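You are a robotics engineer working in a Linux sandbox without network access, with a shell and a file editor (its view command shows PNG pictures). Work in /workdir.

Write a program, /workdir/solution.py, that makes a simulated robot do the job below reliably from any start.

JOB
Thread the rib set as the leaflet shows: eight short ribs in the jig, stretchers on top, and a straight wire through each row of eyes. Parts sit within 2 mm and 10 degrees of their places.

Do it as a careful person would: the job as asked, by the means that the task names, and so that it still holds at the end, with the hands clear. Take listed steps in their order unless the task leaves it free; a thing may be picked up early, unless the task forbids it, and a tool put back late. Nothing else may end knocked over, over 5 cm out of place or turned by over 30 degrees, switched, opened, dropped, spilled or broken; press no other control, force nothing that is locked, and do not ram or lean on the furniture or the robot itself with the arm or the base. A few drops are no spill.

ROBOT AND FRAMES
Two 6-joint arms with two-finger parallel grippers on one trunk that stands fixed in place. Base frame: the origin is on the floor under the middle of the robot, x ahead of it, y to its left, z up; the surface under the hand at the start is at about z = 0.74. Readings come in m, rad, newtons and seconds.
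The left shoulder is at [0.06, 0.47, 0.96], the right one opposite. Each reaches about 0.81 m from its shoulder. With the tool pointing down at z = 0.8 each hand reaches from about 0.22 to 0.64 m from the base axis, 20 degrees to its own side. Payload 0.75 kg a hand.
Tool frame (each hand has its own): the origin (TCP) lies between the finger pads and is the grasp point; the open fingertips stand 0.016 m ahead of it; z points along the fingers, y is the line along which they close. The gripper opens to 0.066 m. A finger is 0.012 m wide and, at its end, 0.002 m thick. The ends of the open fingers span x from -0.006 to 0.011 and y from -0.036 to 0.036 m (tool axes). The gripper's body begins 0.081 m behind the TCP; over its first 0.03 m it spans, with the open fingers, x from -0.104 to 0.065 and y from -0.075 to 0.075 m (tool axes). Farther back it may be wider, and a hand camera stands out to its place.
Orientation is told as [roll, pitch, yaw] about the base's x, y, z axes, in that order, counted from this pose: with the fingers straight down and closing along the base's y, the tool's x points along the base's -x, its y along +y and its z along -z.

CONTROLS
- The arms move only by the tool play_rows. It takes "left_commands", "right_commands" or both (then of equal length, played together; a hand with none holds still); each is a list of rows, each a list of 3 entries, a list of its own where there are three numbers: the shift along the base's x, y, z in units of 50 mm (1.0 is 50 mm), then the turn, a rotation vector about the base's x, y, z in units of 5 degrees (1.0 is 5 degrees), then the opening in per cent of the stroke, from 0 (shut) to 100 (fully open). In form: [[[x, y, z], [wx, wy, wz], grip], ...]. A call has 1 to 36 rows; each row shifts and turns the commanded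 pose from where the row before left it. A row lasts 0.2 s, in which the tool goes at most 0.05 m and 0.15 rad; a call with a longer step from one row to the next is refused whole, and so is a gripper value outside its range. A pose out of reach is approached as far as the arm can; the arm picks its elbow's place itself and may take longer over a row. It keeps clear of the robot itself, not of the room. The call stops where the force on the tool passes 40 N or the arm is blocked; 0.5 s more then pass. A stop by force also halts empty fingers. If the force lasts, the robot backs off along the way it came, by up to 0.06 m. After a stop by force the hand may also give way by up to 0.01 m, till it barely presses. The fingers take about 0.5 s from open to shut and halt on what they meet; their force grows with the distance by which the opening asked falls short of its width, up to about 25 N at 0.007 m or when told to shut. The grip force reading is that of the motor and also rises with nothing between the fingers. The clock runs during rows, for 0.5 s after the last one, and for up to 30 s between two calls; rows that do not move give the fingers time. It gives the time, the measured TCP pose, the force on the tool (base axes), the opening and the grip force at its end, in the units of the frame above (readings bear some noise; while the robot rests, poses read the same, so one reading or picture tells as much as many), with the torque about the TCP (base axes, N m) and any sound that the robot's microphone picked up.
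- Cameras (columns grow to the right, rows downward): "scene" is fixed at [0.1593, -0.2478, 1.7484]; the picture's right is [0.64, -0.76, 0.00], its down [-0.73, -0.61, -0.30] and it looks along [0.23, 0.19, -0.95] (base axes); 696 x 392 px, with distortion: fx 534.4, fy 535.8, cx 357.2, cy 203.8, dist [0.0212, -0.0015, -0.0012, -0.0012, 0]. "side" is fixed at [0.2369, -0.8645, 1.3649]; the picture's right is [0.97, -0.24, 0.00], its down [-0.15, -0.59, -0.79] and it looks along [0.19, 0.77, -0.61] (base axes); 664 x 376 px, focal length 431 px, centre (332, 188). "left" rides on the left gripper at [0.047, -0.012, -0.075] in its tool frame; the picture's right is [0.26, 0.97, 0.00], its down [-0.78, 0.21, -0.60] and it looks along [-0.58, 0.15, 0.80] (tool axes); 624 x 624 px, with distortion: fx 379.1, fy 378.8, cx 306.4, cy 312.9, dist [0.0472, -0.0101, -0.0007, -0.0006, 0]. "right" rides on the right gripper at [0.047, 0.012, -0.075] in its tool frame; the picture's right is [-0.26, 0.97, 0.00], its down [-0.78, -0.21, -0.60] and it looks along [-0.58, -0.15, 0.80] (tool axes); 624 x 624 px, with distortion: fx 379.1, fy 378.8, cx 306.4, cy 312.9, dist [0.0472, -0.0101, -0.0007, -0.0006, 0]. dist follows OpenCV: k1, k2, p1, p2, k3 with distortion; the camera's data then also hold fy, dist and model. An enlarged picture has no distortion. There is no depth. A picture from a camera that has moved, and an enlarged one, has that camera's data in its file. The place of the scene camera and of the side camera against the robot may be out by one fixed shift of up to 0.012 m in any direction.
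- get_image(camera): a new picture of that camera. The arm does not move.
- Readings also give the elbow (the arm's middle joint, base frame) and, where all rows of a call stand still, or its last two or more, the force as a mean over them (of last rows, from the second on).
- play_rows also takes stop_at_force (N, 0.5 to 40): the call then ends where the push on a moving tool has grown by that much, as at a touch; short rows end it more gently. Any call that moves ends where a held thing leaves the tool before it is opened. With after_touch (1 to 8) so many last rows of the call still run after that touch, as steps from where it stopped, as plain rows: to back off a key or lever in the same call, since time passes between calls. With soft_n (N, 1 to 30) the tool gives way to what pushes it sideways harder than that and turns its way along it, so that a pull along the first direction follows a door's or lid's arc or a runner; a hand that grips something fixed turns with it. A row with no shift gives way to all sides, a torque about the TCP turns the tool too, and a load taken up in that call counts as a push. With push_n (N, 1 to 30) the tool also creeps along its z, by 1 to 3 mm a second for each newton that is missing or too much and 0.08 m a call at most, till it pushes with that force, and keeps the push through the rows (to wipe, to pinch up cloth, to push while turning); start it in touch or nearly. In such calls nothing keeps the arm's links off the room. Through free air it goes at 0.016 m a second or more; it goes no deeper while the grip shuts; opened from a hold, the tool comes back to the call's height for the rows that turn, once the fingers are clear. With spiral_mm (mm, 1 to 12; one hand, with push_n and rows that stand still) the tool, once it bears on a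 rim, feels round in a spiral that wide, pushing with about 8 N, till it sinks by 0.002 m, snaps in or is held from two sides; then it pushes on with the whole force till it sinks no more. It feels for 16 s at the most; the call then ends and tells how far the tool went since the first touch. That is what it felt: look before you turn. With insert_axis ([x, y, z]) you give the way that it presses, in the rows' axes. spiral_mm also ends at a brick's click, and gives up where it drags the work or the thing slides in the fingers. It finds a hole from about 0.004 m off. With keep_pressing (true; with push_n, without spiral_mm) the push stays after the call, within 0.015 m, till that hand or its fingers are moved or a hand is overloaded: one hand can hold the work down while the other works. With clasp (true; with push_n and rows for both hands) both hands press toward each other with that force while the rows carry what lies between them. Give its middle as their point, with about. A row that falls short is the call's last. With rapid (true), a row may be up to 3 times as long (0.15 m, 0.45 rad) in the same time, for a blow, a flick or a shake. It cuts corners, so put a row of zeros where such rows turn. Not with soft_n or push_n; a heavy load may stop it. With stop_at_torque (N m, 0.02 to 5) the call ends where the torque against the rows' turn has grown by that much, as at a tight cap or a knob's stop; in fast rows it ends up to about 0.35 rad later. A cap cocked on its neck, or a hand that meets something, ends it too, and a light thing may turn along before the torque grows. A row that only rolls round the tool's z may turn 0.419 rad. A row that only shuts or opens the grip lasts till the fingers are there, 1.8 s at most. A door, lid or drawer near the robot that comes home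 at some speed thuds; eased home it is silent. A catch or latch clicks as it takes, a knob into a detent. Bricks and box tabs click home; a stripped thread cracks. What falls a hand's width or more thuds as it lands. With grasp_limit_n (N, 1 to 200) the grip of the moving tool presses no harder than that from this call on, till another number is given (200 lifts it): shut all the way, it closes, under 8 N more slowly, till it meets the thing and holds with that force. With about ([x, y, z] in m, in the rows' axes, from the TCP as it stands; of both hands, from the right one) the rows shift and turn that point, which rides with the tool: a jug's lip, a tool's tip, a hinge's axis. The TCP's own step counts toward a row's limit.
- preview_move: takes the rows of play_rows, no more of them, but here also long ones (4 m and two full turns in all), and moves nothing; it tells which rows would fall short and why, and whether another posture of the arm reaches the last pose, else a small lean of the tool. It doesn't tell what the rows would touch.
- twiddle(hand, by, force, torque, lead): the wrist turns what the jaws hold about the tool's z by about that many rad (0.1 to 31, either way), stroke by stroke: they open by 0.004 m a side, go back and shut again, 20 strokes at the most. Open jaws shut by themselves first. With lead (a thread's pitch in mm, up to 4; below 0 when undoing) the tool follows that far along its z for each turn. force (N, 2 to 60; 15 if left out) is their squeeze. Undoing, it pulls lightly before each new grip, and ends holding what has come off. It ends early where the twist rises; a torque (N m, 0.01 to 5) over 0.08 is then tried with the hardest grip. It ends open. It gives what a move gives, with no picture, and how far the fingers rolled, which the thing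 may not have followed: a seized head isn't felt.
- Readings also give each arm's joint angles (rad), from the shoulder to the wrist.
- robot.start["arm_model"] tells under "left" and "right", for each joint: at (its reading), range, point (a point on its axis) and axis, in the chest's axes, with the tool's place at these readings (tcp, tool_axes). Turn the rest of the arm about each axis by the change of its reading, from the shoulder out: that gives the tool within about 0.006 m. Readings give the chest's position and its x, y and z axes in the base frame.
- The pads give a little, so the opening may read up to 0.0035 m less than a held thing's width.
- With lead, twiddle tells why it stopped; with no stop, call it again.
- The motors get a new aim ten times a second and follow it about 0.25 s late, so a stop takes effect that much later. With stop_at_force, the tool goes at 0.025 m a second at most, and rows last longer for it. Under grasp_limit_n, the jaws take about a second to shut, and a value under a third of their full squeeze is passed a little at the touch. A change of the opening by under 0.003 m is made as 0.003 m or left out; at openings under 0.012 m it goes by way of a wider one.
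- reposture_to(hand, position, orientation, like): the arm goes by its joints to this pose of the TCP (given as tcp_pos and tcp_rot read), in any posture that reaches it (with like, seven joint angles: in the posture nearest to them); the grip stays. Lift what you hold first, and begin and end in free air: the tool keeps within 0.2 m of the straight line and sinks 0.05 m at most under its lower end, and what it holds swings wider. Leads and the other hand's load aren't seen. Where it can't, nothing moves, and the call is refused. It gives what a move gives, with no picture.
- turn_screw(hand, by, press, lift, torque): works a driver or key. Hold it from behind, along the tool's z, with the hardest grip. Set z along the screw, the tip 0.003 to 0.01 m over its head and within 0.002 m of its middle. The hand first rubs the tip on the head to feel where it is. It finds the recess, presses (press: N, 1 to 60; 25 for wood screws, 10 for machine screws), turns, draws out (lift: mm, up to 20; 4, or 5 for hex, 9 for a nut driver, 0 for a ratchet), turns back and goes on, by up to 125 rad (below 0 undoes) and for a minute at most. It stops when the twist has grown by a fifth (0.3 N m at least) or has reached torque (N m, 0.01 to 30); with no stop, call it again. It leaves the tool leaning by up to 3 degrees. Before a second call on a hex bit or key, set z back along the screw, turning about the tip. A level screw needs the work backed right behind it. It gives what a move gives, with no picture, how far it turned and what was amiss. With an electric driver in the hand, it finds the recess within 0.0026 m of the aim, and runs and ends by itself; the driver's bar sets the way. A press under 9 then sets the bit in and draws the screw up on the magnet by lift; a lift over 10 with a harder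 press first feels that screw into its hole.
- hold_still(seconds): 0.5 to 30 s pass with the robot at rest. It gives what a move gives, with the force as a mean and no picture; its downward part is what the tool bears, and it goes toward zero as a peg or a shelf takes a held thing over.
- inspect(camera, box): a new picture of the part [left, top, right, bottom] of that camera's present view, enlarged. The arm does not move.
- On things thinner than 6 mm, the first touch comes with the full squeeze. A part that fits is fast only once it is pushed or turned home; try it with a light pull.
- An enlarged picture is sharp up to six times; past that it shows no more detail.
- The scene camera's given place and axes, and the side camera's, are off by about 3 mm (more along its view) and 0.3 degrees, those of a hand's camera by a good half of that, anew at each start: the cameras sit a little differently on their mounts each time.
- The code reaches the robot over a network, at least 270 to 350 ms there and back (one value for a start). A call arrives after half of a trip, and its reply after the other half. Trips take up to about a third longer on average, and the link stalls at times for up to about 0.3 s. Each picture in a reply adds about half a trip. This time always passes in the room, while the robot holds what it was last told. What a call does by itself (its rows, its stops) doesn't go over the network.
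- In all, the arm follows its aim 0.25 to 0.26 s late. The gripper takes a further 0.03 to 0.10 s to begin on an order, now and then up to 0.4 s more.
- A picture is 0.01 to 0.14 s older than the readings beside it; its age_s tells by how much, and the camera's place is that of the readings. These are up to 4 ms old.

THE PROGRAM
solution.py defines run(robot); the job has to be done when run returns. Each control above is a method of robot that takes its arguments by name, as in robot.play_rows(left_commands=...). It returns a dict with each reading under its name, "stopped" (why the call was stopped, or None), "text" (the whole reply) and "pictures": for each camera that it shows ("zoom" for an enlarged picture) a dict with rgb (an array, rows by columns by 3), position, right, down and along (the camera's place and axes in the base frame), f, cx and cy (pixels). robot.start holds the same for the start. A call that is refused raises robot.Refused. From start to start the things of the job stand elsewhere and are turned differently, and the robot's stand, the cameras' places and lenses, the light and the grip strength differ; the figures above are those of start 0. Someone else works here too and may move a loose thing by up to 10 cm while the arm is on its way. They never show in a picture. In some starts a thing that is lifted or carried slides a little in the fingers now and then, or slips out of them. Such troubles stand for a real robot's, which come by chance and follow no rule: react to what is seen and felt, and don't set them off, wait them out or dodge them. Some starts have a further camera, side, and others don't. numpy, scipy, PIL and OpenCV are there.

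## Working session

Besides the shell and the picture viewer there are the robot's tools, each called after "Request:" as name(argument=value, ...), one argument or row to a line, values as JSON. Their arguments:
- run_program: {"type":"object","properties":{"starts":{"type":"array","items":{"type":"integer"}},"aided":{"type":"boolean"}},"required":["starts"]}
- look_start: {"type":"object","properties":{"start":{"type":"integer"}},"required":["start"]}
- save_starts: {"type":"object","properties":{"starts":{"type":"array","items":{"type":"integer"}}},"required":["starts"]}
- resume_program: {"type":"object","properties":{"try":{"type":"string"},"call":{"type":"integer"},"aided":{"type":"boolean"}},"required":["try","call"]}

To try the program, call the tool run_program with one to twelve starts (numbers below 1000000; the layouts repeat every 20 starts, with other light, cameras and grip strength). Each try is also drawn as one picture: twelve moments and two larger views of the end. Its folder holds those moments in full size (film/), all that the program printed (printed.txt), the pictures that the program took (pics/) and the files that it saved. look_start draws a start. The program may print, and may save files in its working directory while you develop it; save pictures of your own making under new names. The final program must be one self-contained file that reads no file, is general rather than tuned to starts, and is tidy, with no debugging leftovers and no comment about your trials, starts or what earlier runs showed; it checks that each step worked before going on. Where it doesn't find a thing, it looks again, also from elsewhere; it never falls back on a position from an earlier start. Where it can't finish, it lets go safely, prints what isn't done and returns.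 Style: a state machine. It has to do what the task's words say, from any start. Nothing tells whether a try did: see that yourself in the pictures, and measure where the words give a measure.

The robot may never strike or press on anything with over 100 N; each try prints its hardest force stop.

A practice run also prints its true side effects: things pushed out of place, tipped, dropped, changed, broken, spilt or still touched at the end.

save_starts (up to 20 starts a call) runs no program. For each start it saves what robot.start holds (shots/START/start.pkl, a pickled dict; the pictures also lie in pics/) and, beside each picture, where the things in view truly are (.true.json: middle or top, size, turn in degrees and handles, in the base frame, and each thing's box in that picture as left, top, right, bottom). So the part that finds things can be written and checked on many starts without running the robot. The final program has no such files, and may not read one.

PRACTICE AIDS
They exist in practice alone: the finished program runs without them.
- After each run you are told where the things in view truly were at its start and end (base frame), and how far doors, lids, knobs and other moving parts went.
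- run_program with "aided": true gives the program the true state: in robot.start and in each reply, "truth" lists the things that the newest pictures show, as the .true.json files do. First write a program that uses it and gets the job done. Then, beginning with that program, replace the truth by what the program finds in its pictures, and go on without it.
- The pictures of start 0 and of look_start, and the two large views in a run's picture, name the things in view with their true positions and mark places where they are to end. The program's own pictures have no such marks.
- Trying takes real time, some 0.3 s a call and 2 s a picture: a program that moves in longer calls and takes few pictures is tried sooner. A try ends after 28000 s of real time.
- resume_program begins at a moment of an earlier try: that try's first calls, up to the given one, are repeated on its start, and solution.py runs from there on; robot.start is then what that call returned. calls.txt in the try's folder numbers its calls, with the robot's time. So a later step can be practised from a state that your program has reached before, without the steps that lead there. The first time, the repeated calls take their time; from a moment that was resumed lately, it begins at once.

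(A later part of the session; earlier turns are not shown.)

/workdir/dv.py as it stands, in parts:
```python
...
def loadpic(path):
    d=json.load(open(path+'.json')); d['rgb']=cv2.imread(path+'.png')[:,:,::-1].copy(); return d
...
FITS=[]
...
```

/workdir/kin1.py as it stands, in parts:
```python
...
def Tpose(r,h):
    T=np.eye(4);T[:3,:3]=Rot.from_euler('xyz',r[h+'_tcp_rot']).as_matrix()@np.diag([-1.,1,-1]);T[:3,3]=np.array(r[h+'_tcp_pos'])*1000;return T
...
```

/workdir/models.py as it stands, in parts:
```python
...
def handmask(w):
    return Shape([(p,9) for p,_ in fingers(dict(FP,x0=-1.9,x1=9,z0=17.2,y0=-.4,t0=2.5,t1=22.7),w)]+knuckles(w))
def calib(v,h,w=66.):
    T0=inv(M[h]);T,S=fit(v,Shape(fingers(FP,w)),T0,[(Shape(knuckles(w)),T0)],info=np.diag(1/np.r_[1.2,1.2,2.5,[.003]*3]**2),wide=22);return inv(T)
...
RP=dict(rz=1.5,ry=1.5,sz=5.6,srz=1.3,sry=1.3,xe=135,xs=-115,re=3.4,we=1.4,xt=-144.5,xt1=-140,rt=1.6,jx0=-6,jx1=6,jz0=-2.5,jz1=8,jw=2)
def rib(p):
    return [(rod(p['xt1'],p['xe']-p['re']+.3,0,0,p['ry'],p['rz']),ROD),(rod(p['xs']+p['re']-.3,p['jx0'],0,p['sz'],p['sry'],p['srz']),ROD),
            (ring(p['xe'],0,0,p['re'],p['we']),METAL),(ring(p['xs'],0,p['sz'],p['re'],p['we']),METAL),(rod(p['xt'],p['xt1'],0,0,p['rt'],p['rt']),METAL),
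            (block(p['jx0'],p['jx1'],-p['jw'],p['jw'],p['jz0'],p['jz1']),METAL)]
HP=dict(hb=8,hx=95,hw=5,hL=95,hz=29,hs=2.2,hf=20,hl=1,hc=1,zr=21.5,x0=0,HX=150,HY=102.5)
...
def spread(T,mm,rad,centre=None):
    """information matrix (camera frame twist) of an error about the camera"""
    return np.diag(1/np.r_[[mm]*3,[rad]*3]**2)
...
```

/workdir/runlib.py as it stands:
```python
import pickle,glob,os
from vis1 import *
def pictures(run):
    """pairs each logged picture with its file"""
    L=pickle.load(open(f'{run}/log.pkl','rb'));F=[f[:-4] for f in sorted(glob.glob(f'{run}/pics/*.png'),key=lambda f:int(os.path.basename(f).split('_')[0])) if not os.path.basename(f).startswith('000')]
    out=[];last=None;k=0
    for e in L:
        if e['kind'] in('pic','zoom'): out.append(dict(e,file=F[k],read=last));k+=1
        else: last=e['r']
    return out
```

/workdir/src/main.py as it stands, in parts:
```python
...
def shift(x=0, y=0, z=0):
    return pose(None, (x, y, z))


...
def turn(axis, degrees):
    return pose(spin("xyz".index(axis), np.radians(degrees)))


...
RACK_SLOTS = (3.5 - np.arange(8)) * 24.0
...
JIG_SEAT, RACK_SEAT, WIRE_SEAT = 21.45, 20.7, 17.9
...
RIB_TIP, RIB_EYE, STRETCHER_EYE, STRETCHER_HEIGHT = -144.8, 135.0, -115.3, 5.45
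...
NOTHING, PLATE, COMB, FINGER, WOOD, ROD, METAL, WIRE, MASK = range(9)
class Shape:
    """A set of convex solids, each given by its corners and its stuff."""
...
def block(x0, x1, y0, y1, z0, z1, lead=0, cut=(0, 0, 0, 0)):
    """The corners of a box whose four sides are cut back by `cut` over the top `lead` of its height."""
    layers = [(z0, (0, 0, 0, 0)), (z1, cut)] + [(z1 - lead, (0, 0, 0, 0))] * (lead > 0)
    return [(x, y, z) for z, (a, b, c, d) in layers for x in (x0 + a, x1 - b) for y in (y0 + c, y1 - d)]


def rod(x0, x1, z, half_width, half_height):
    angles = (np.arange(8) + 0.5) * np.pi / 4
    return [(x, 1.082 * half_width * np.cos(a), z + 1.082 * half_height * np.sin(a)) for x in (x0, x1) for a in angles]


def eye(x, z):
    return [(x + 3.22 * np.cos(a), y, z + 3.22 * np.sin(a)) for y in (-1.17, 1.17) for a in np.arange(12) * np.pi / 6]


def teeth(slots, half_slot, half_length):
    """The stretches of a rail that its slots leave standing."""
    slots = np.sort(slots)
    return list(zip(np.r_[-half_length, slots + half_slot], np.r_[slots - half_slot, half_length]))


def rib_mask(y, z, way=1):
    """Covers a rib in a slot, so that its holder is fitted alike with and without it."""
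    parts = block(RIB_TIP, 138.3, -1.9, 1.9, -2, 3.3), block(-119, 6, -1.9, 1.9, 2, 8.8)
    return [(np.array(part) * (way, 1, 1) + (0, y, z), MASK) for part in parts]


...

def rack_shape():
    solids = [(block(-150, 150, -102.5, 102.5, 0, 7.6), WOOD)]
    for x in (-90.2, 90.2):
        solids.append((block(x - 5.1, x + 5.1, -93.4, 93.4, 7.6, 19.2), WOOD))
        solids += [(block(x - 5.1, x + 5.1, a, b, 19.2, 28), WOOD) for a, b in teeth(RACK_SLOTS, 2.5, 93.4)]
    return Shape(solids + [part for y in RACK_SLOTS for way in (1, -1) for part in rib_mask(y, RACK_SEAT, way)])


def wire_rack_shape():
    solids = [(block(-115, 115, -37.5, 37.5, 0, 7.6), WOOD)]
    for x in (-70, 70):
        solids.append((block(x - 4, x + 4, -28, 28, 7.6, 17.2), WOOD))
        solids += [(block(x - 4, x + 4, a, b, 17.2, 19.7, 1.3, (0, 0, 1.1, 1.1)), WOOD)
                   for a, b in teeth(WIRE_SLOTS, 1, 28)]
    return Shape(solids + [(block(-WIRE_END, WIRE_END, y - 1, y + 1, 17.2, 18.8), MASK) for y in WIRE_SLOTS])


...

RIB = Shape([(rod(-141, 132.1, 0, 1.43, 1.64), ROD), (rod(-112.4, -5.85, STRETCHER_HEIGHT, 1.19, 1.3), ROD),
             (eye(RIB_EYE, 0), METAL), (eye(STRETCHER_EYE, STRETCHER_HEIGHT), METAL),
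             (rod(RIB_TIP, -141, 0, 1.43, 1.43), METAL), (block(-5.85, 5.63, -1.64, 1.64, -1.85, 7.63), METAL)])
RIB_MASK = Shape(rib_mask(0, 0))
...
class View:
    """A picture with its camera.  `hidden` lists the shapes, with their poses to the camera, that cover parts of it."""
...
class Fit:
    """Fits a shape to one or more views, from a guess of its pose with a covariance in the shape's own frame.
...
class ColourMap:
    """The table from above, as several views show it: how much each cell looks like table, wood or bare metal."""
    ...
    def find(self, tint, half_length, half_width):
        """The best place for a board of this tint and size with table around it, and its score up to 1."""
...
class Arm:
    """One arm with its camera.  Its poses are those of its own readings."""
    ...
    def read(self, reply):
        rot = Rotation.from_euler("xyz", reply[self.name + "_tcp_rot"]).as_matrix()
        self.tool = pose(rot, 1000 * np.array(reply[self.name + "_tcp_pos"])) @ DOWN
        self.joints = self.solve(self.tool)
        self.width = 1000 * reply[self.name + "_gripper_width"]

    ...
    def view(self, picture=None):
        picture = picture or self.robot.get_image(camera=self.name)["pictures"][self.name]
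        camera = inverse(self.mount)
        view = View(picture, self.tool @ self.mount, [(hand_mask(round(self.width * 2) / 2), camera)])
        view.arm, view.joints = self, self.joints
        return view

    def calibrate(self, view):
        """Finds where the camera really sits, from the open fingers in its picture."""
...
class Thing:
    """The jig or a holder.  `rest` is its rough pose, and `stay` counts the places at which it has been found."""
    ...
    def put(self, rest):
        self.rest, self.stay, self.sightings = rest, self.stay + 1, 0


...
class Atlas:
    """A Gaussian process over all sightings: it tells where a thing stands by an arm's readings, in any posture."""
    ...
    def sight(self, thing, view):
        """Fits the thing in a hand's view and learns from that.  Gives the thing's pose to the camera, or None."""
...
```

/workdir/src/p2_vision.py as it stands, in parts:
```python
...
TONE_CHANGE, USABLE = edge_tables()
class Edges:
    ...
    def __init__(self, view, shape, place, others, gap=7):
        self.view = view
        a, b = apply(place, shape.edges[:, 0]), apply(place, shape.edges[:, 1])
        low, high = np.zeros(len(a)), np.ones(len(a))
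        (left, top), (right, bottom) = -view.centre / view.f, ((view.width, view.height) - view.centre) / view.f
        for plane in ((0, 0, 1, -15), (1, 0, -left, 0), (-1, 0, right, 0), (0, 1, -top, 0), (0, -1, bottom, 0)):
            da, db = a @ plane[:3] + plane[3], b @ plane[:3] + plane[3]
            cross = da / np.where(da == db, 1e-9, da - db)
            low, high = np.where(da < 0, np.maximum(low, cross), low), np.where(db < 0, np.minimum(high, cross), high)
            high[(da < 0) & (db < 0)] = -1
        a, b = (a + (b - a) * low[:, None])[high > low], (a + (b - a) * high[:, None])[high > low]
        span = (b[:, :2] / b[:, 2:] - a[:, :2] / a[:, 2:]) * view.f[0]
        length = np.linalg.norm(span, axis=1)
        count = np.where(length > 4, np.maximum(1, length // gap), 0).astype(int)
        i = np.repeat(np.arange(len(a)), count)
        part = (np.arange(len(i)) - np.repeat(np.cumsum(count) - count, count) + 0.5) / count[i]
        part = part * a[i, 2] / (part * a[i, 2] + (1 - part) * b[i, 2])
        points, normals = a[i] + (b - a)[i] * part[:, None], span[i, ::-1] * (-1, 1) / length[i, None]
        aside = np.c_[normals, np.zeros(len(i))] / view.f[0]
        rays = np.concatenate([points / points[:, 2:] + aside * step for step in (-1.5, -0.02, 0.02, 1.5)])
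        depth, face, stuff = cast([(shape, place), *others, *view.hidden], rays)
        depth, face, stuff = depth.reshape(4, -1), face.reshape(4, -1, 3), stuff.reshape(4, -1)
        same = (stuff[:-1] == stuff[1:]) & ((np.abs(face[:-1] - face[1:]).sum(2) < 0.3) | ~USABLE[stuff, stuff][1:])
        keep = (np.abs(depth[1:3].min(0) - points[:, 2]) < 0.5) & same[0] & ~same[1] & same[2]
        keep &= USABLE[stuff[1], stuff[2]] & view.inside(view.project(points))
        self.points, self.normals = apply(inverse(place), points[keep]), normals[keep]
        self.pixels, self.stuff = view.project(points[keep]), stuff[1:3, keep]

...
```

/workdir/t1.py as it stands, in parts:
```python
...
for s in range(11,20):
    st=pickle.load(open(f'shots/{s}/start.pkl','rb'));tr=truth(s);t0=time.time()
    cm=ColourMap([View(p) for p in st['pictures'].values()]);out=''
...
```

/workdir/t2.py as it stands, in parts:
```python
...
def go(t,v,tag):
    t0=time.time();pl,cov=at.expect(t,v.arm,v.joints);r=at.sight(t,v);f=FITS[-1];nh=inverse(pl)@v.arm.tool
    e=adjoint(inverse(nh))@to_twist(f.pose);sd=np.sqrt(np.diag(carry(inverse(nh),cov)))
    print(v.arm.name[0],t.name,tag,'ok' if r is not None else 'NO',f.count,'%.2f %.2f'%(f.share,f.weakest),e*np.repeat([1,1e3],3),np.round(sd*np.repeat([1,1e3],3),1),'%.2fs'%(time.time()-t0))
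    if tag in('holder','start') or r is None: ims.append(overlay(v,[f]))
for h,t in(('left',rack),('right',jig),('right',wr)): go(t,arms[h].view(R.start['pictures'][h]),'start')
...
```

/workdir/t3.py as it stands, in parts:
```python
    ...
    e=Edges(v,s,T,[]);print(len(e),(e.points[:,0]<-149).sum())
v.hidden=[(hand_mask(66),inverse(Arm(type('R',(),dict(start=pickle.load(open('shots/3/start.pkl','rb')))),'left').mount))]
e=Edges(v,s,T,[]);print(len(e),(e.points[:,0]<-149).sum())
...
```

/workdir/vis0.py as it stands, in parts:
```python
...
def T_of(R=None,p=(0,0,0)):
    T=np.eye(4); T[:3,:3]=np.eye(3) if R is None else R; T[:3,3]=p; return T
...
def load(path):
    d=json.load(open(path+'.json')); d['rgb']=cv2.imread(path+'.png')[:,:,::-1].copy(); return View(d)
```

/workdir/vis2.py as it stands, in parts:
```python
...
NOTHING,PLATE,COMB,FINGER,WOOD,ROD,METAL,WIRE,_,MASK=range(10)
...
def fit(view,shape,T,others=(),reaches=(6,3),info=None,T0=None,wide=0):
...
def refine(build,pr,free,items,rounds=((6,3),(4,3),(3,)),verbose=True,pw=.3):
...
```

View /workdir/tmp/m1.png

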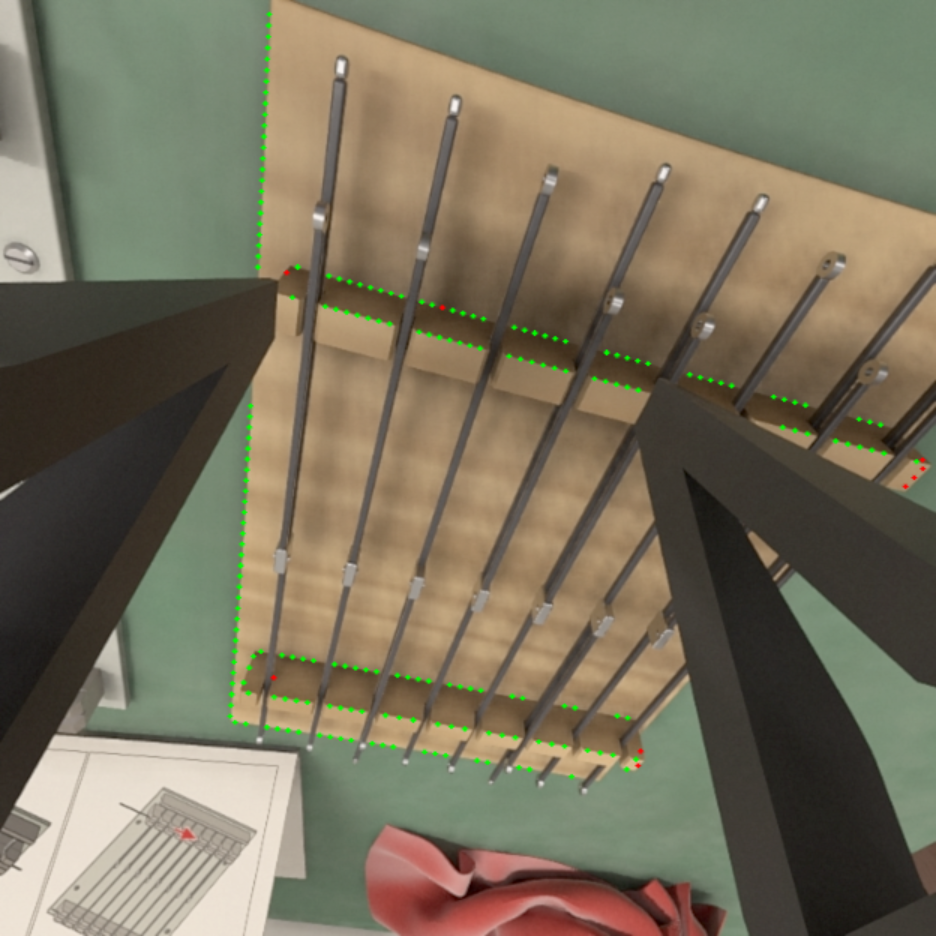

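```bash
cd /workdir; python3 - <<'EOF'
s=open('/workdir/src/p2_vision.py').read()
a=s.index('        same = (stuff[:-1]');b=s.index('        keep &= USABLE')
s=s[:a]+'''        alike, flat = stuff[:-1] == stuff[1:], np.abs(face[:-1] - face[1:]).sum(2) < 0.3
        keep = (np.abs(depth[1:3].min(0) - points[:, 2]) < 0.5) & alike[0] & alike[2]
        keep &= ~alike[1] | (flat[0] & ~flat[1] & flat[2])
'''+s[b:]
open('/workdir/src/p2_vision.py','w').write(s)
EOF
cat src/p[0-9]_*.py > src/main.py; sed -i "s/ims.append(overlay(v,\[f\]))/ims.append(overlay(v,[f],4))/; s/^save('tmp\/m.png'.*/save('tmp\/m.png',[ims[7][200:900,:700],ims[7][700:1400,1800:2496],ims[8][700:1400,800:1500],ims[9][700:1400,1000:1700],ims[4][600:1300,600:1300],ims[6][500:1200,1500:2200]],3)/" t2.py; python3 t2.py | grep -v rand
```

```text
True 0.8524485799452676 [ 45.15 -12.85 -74.31]
True 0.8542581008055109 [ 47.11  13.28 -75.04]
l rack start ok 179 0.89 0.77 [  2.28   1.32  -2.5  -23.15  10.41  -6.79] [12.  12.5  7.3 27.8 32.2 42.5] 0.11s
r jig start ok 388 0.89 0.77 [  7.72   6.82   4.32 -16.28 -26.54 -50.08] [13.4 12.7  9.6 32.1 26.9 43.1] 0.21s
r wr start ok 108 0.80 0.73 [ 4.6   3.03 -0.13  1.99 -0.81 -2.3 ] [13.2 11.3  0.9  3.3  2.6 35.6] 0.05s
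l jig jig ok 232 0.90 0.84 [-2.85 -4.59  3.47  7.13 -3.36 18.66] [ 7.7  6.5  3.5  8.5  5.8 26. ] 0.15s
l jig finger 25 ok 119 0.90 0.85 [-0.06  0.11 -0.03  0.05 -0.18  0.89] [0.1 0.2 0.2 0.7 1.5 0.8] 0.19s
l jig finger 0 ok 44 1.00 1.00 [ 0.01 -0.09  0.05  0.3   0.1   0.16] [0.1 0.2 0.2 0.7 1.4 0.8] 0.11s
l jig jig ok 598 0.82 0.76 [ 0.4   0.67  0.3   0.2  -0.85 -1.6 ] [0.4 0.6 0.5 1.8 1.9 1.8] 0.15s
l jig jig ok 205 0.92 0.81 [ 0.1   0.08  0.24 -1.55 -0.86  1.43] [0.6 0.7 0.9 2.7 2.6 2.5] 0.08s
l jig jig ok 225 0.81 0.74 [-0.12 -0.43 -0.21  1.68 -0.81  0.06] [1.  0.7 0.9 3.1 2.9 3.4] 0.14s
l jig jig ok 183 0.68 0.45 [-0.04 -0.38 -0.24 -0.47  2.14 -1.39] [1.5 1.4 1.2 5.7 5.9 3.6] 0.13s
l jig jig ok 320 0.85 0.66 [ 0.07 -0.18  0.76 -2.14 -5.52 -0.11] [1.1 1.1 1.1 5.4 4.8 3.7] 0.10s
l jig jig ok 345 0.85 0.71 [-0.11 -0.51  0.24 -1.03 -3.08 -0.57] [0.5 0.6 0.7 2.6 2.4 2.6] 0.18s
l jig jig ok 181 0.67 0.46 [-0.14 -0.05  0.16  1.06 -0.06  0.65] [0.2 0.2 0.2 1.2 1.7 1.3] 0.13s
l jig jig ok 463 0.70 0.41 [ 0.42 -0.34  0.71  2.4  -2.   -1.22] [1.2 1.  1.  4.1 3.9 4.8] 0.17s
l jig jig ok 379 0.87 0.77 [ 0.35 -0.05  0.09 -1.02 -1.65  2.32] [0.4 0.4 0.4 1.6 1.4 1.5] 0.16s
l jig jig ok 811 0.72 0.53 [-0.22  0.41 -0.44  1.79  0.35  1.38] [0.6 0.7 0.7 2.8 2.3 2.7] 0.15s
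l rack holder ok 235 0.82 0.77 [ 0.21 -1.96  0.27 -1.87  0.61  0.28] [1.  1.4 0.7 3.4 3.1 3.1] 0.14s
l rack holder ok 273 0.79 0.71 [ 0.52  0.41 -0.59  1.31 -1.82  2.23] [0.9 1.  0.7 3.  2.8 3.5] 0.13s
l rack holder ok 127 0.89 0.76 [-0.35 -0.41  0.52 -0.68 -5.31  0.02] [0.8 0.8 0.7 2.4 2.7 3.1] 0.07s
l rack holder ok 159 0.94 0.88 [ 0.21  0.26  0.05  0.61 -4.16  0.42] [0.7 0.6 0.7 2.2 2.7 2.6] 0.16s
l rack holder ok 256 0.80 0.48 [-0.77  0.28 -0.36 -1.43  6.43  1.19] [0.9 1.2 1.  4.5 3.4 4.1] 0.37s
l rack holder ok 175 0.77 0.46 [-0.3   0.16 -0.5  -3.74  5.38  0.51] [0.8 1.2 0.7 4.1 3.5 4.2] 0.13s
l rack holder ok 166 0.72 0.45 [-0.01 -0.29 -1.19  0.44  4.7   2.09] [0.8 1.  0.9 3.9 3.  3.6] 0.08s
l rack holder ok 144 0.91 0.81 [0.78 0.11 0.1  0.58 0.82 0.14] [0.5 0.4 0.4 1.6 1.8 1.8] 0.06s
r jig jig ok 155 0.93 0.83 [-1.21 -3.92  0.32  5.36 -1.32  0.95] [2.  2.3 1.7 6.5 4.6 7.8] 0.22s
r jig finger 25 ok 71 0.98 0.93 [-0.05  0.1   0.02 -0.18 -0.22  0.05] [0.2 0.1 0.3 1.  1.8 0.6] 0.12s
r jig finger 0 NO 36 1.00 1.00 [ 0.    0.02  0.01 -0.05  0.01  0.01] [0.2 0.1 0.3 1.  1.8 0.6] 0.07s
r jig jig ok 568 0.90 0.87 [-0.18  0.2  -0.81 -1.91 -1.25  0.09] [0.6 0.7 0.8 2.9 2.7 2.5] 0.13s
r jig jig ok 357 0.71 0.44 [ 0.28 -0.83  0.43 -0.74  0.63 -0.23] [1.8 1.6 1.2 7.1 6.6 5. ] 0.24s
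r jig jig ok 257 0.66 0.51 [-0.02 -0.06 -1.52  6.59  3.03 -1.02] [1.7 1.1 1.5 5.3 4.9 4.1] 0.13s
r jig jig ok 365 0.62 0.49 [-0.59  0.17  0.21 -1.49  0.68  1.16] [0.7 0.6 0.9 3.  3.  2.4] 0.16s
r jig jig ok 159 0.93 0.88 [ 0.06  0.6   0.05 -1.58  0.27  0.9 ] [0.6 0.6 0.8 2.6 2.4 2.3] 0.06s
r wr wireholder ok 245 0.89 0.83 [ 0.3  -0.45  0.35 -2.63 -0.57 -1.03] [1.3 1.2 1.2 4.4 3.9 4.4] 0.12s
r wr wireholder ok 307 0.89 0.83 [-0.55 -0.44 -0.28 -1.1   2.82  0.86] [0.7 0.8 0.7 3.3 2.7 3.1] 0.07s
r wr wireholder ok 234 0.90 0.85 [ 0.05  0.07 -0.33  0.65  1.03  1.16] [0.9 0.8 0.8 3.3 3.4 3.2] 0.10s
r wr wireholder ok 210 0.87 0.74 [-0.09 -0.6   0.56  2.01 -2.19  2.5 ] [1.1 1.3 0.9 5.1 3.4 4.8] 0.21s
r wr wireholder ok 178 0.91 0.85 [-0.36  0.33 -0.12  1.16 -1.79  0.8 ] [0.7 0.7 0.8 2.6 2.9 3. ] 0.09s
r wr wireholder ok 127 0.94 0.90 [ 0.3   0.18 -0.92  0.56  0.14  0.01] [0.5 0.5 0.6 2.4 2.4 2.1] 0.03s
[414.   36.  740.5] 0.0
[414.  296.  740.5] 0.0
[ 414.  -244.   740.5] 67.5
```

View /workdir/tmp/m.png

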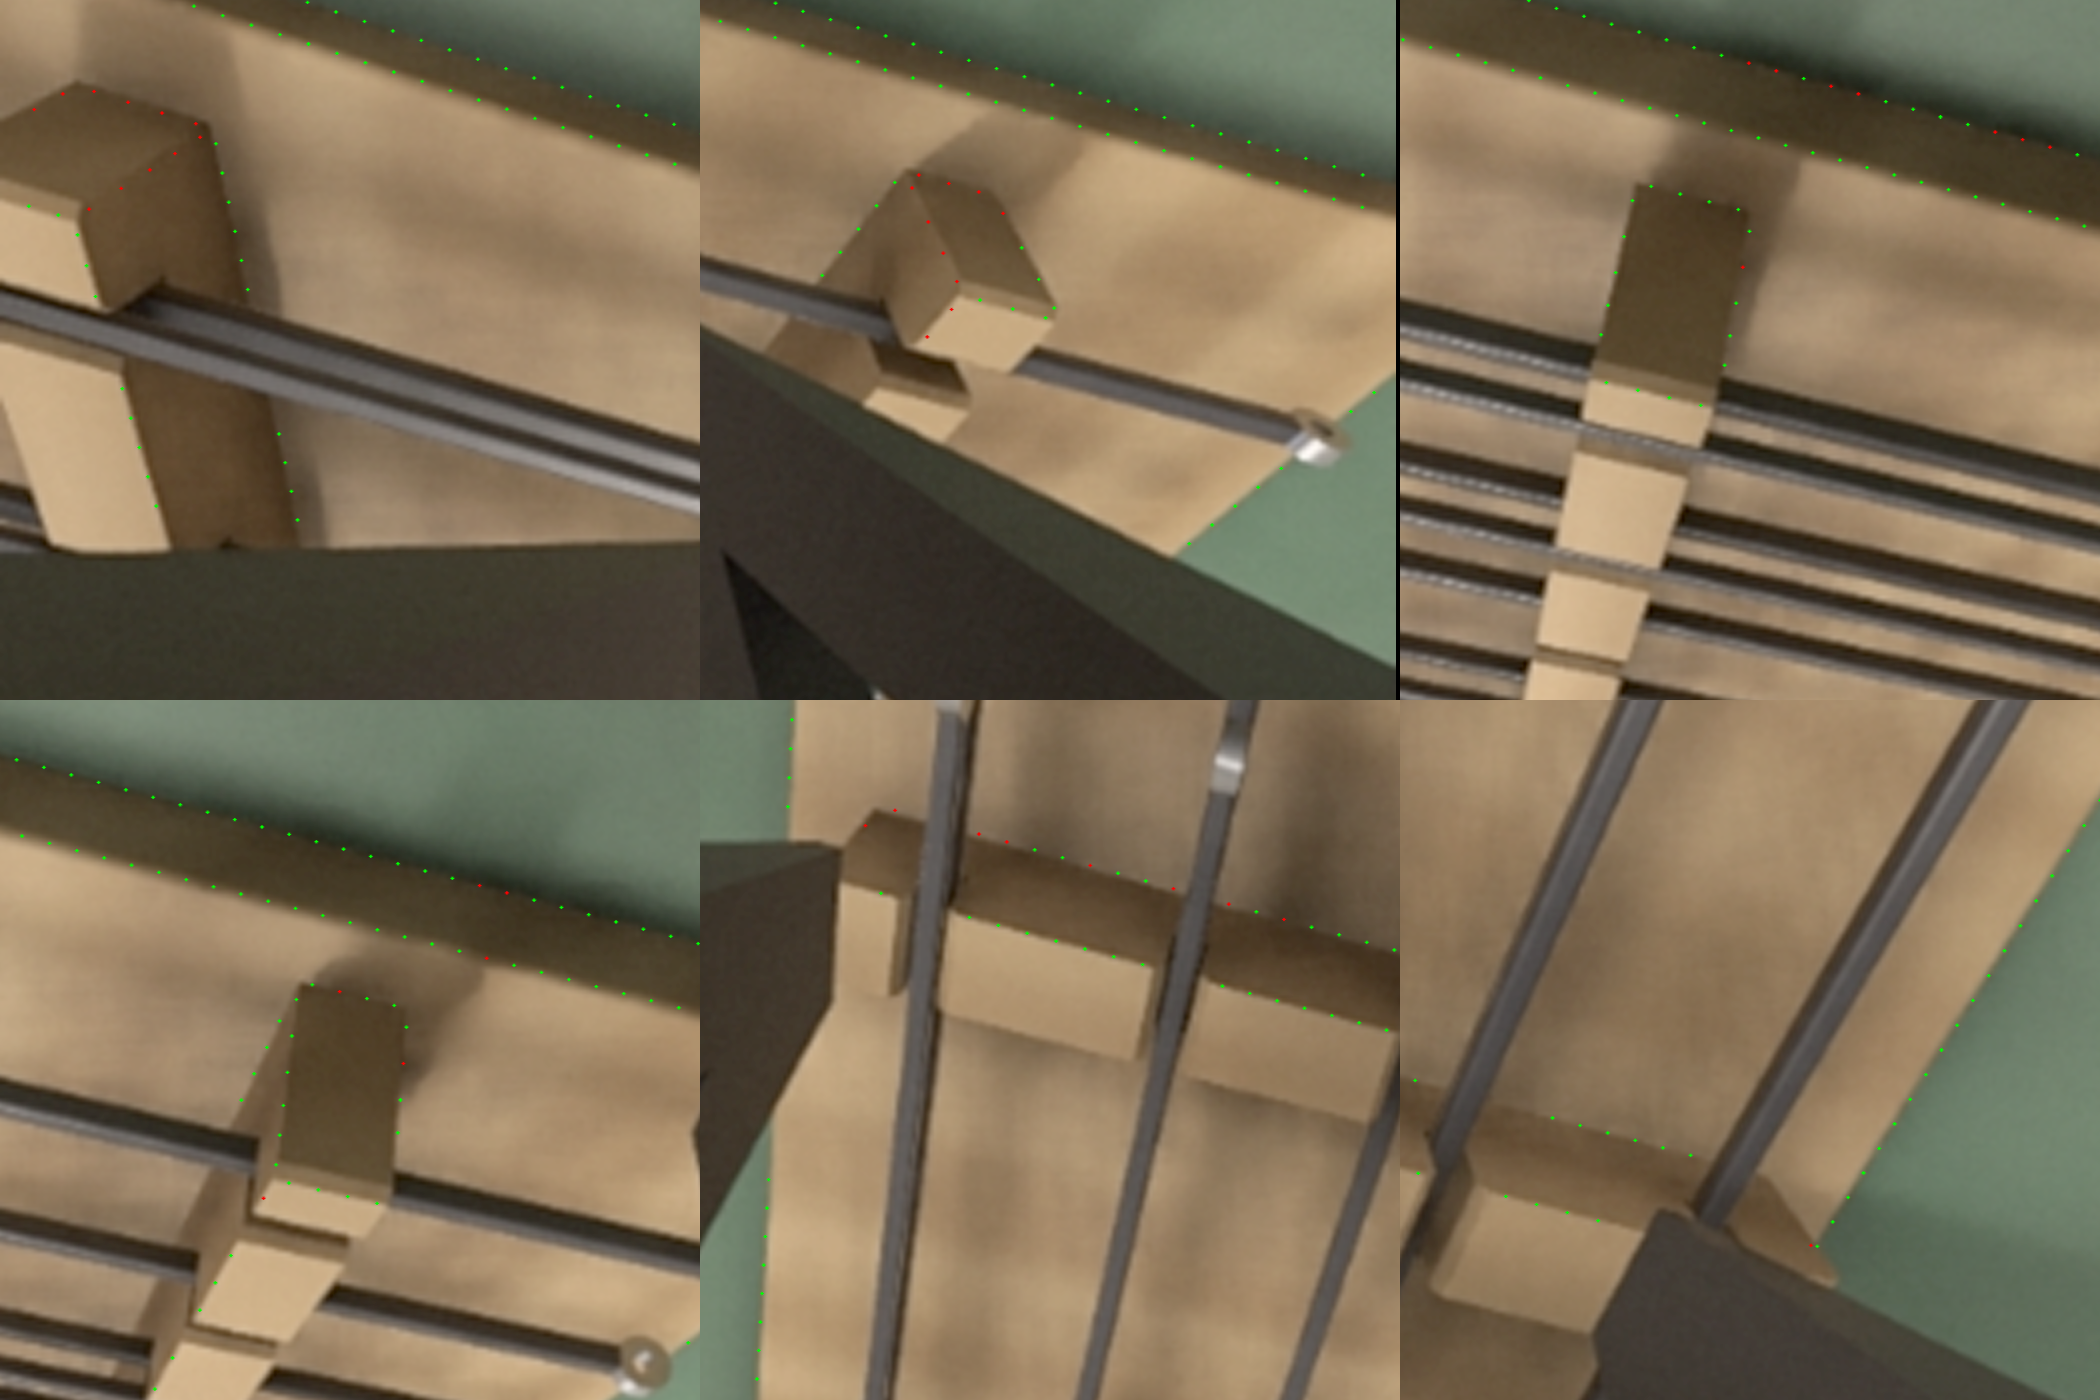

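```bash
cd /workdir; cat > hold3.py <<'EOF'
from models import *
from kin1 import *
hm=handmask(66.)
def holder(p,ribs=(1,1,-1,1,1,-1,1,1)):
    S=[(block(-p['HX'],p['HX'],-p['HY'],p['HY'],0,p['hb']),WOOD)];ys=(np.arange(8)-3.5)*24
    for x in (-p['hx'],p['hx']):
        S.append((block(x-p['hw'],x+p['hw'],-p['hL'],p['hL'],p['hb'],p['hf']),WOOD))
        for a,b in zip(np.r_[-p['hL'],ys+p['hs']],np.r_[ys-p['hs'],p['hL']]): S.append((block(x-p['hw'],x+p['hw'],a,b,p['hf'],p['hz'],p['hl'],(0,0,p['hc'],p['hc'])),WOOD))
    for y,s in zip(ys,ribs):
        if s: S+=[((np.array(q)+(p['x0'],0,0))*(s,s,1)+(0,y,p['zr']),k) for q,k in rib(p)]
    return S
pr=dict(RP,**HP);pr.update(hL=94,hx=90,hw=5,hz=28.5,hl=1.6,hc=1.2,hs=1.9,zr=21)
P=pictures('runs/004_start3')
mount={h:calib(load([p for p in P if p['tag']=='finger 100' and p['cam']==h][0]['file']),h) for h in M}
To=T_of(None,(410,295,740.5));items=[]
for p in P:
    if p['tag']=='holder':
        v=load(p['file']);h=p['cam'];Tr=Tpose(p['read'],h);T=inv(Tr@mount[h])@To;o=[(hm,inv(mount[h]))];s=Shape(holder(pr))
        T,S=fit(v,s,T,o,wide=50,info=spread(T,6,.04));T,S=fit(v,s,T,o,wide=12,info=spread(T,3,.01));print(S['w'].mean())
        items.append(dict(view=v,T=T,others=o))
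refine(holder,pr,'hb hx hw hL hz hs hl hc zr x0 HX HY rz ry sz srz sry xs xt'.split(),items,((6,),(4,),(4,),(3,),(3,),(3,)))
EOF
python3 hold3.py
```

```text
0.7796454030973772
0.7302380374145768
0.7559071917587821
0.7760471316174758
0.6285801948389569
0.6171209113442846
0.5749565800576221
0.8200891834328822
w 0.746 step 0.504 | w 0.779 step 0.131 | w 0.781 step 0.074 | w 0.781 step 0.069 | w 0.783 step 0.016 | w 0.783 step 0.03 | 
hb=7.98(0.10), hx=90.05(0.11), hw=5.05(0.07), hL=93.88(0.12), hz=28.07(0.14), hs=1.76(0.08), hl=1.15(0.19), hc=0.82(0.12), zr=20.67(0.13), x0=0.02(0.11), HX=150.04(0.19), HY=102.42(0.06), rz=1.24(0.04), ry=1.46(0.02), sz=5.38(0.05), srz=0.76(0.05), sry=1.26(0.04), xs=-115.22(0.28), xt=-144.80(3.33)
```

```bash
cd /workdir/src && python3 - <<'EOF'
s=open('p1_shapes.py').read()
a=s.index('def rack_shape');b=s.index('def wire_rack_shape')
s=s[:a]+'''def rack_shape():
    solids = [(block(-150, 150, -102.5, 102.5, 0, 7.8), WOOD)]
    for x in (-90, 90):
        solids.append((block(x - 5, x + 5, -94, 94, 7.8, 19.2), WOOD))
        solids += [(block(x - 5, x + 5, a, b, 19.2, 28.1, 1.2, (0, 0, 0.85, 0.85)), WOOD)
                   for a, b in teeth(RACK_SLOTS, 1.8, 94)]
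    return Shape(solids + [part for y in RACK_SLOTS for way in (1, -1) for part in rib_mask(y, RACK_SEAT, way)])


'''+s[b:]
s=s.replace('''def rod(x0, x1, z, half_width, half_height):
    angles = (np.arange(8) + 0.5) * np.pi / 4
    return [(x, 1.082 * half_width * np.cos(a), z + 1.082 * half_height * np.sin(a)) for x in (x0, x1) for a in angles]
''','''def rod(x0, x1, z, radius):
    angles = (np.arange(8) + 0.5) * np.pi / 4
    return [(x, 1.03 * radius * np.cos(a), z + 1.03 * radius * np.sin(a)) for x in (x0, x1) for a in angles]
''').replace('rod(-141, 132.1, 0, 1.43, 1.64)','rod(-141, 132.1, 0, 1.5)').replace('STRETCHER_HEIGHT, 1.19, 1.3)','STRETCHER_HEIGHT, 1.27)').replace('rod(RIB_TIP, -141, 0, 1.43, 1.43)','rod(RIB_TIP, -141, 0, 1.45)')
open('p1_shapes.py','w').write(s)
EOF
cd /workdir; cat src/p[0-9]_*.py > src/main.py
cat > t4.py <<'EOF'
from dv import *
from runlib import pictures
class R: start=pickle.load(open('shots/3/start.pkl','rb'))
def ribs(v,frame,rack):
    out=[]
    for y in RACK_SLOTS:
        f=[Fit(RIB,[(v,frame)],shift(0,y,RACK_SEAT)@turn('z',a),spread((1,.3,.3),(.03,.002,.002)),[(bare,np.eye(4))]) for a in(0,180)]
        out.append('%3d %.2f %3d %.2f'%(f[0].count,f[0].share,f[1].count,f[1].share))
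    print(' | '.join(out))
rack=Thing('rack',rack_shape(),'wood',(150,102.5),30,.05);bare=Shape([(c,s) for c,_,s in rack.shape.solids if s!=MASK])
for s in range(0,20,3):
    R.start=pickle.load(open(f'shots/{s}/start.pkl','rb'));a=Arm(R,'left');a.calibrate(a.view(R.start['pictures']['left']))
    cm=ColourMap([View(p) for p in R.start['pictures'].values()]);at=Atlas();rack.put(cm.find(rack.tint,*rack.half_size)[1])
    v=a.view(R.start['pictures']['left']);fr=at.sight(rack,v)
    if fr is None: print(s,'none',FITS[-1].count,FITS[-1].share,FITS[-1].weakest);continue
    ribs(v,fr,rack)
    if s==3:
      for p in pictures('runs/004_start3'):
        if p['tag']=='holder':
            a.read(p['read']);v=a.view(loadpic(p['file']));fr=at.sight(rack,v);print(p['file'][-8:],end=' ');t=time.time();ribs(v,fr,rack)
print(time.time()-t)
EOF
python3 t4.py
```

```text
 60 0.84  56 0.64 |  61 0.83  57 0.71 |  62 0.63  58 0.82 |  63 0.79  57 0.70 |  63 0.81  58 0.75 |  66 0.80  61 0.84 |  33 0.87  29 0.86 |  33 0.86  40 0.82
 75 0.79  70 0.69 |  73 0.83  71 0.77 |  39 0.85  38 0.91 |  50 0.77  64 0.81 |  75 0.77  74 0.78 |  73 0.69  74 0.76 |  58 0.65  61 0.68 |  42 0.59  47 0.68
190_left  92 0.88  88 0.73 |  95 0.79  90 0.61 |  96 0.58  90 0.77 |  95 0.78  93 0.59 |  96 0.82  97 0.76 |  50 0.80  52 0.82 |  89 0.81  95 0.72 |  86 0.84  90 0.56
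192_left  45 0.68  44 0.55 |  87 0.71  73 0.59 |  93 0.55  87 0.83 | 105 0.84 100 0.58 | 119 0.76 109 0.48 | 103 0.65 109 0.79 | 117 0.78  74 0.70 | 123 0.79 111 0.57
194_left  16 0.55  23 0.50 |  61 0.37  57 0.29 |  88 0.62  93 0.67 | 128 0.92 133 0.50 | 131 0.87 130 0.48 | 119 0.79 126 0.84 | 116 0.83 113 0.61 |  84 0.86  86 0.45
196_left  92 0.74 102 0.54 |  95 0.89 102 0.80 |  92 0.44  96 0.85 |  88 0.86  84 0.83 |  57 0.92  62 0.69 |  41 0.42  45 0.79 |   0 0.00   0 0.00 |   0 0.00   0 0.00
199_left 161 0.69 164 0.52 |  94 0.63 110 0.45 | 105 0.61 114 0.67 | 110 0.59 128 0.42 | 112 0.60 130 0.42 | 117 0.56 131 0.70 | 119 0.65 127 0.46 |  79 0.72  83 0.46
201_left 135 0.65  64 0.70 | 140 0.67  71 0.87 | 132 0.38  77 0.53 | 130 0.59  84 0.58 | 128 0.53  90 0.46 | 125 0.42  97 0.52 | 123 0.57 101 0.47 | 116 0.65 101 0.45
203_left  64 0.68 128 0.36 |  63 0.66 124 0.36 |  61 0.70 119 0.58 |  58 0.49 115 0.27 |  58 0.58 110 0.33 |  55 0.63 101 0.56 |  59 0.45  98 0.49 |  60 0.80  98 0.47
205_left 112 0.91 114 0.63 | 105 0.88 104 0.55 | 101 0.85 101 0.86 |  98 0.85  84 0.87 |  93 0.88  94 0.55 |  57 0.61  65 0.90 |  49 0.92  50 0.58 |  48 0.83  50 0.59
 69 0.86  65 0.68 |  70 0.80  67 0.62 |  71 0.63  67 0.81 |  71 0.82  68 0.66 |  71 0.82  71 0.74 |  52 0.76  52 0.87 |  41 0.77  54 0.83 |  73 0.82  71 0.83
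 69 0.80  66 0.70 |  70 0.77  70 0.67 |  75 0.66  71 0.75 |  75 0.80  72 0.77 |  73 0.81  72 0.76 |  75 0.77  62 0.77 |  75 0.80  75 0.77 |  71 0.76  73 0.69
 75 0.89  72 0.65 |  76 0.81  75 0.64 |  77 0.62  75 0.78 |  77 0.81  75 0.70 |  84 0.81  83 0.79 |  84 0.78  84 0.84 |  81 0.80  81 0.78 |  57 0.83  62 0.74
 75 0.79  72 0.63 |  74 0.77  74 0.58 |  74 0.60  75 0.76 |  75 0.78  75 0.71 |  68 0.79  68 0.79 |  56 0.75  47 0.79 |  76 0.76  75 0.77 |  78 0.77  76 0.67
 72 0.80  71 0.70 |  74 0.81  71 0.75 |  68 0.85  56 0.82 |  38 0.76  38 0.75 |  70 0.79  74 0.78 |  68 0.73  72 0.76 |  49 0.70  54 0.69 |  45 0.71  46 0.66
4.374061584472656
```

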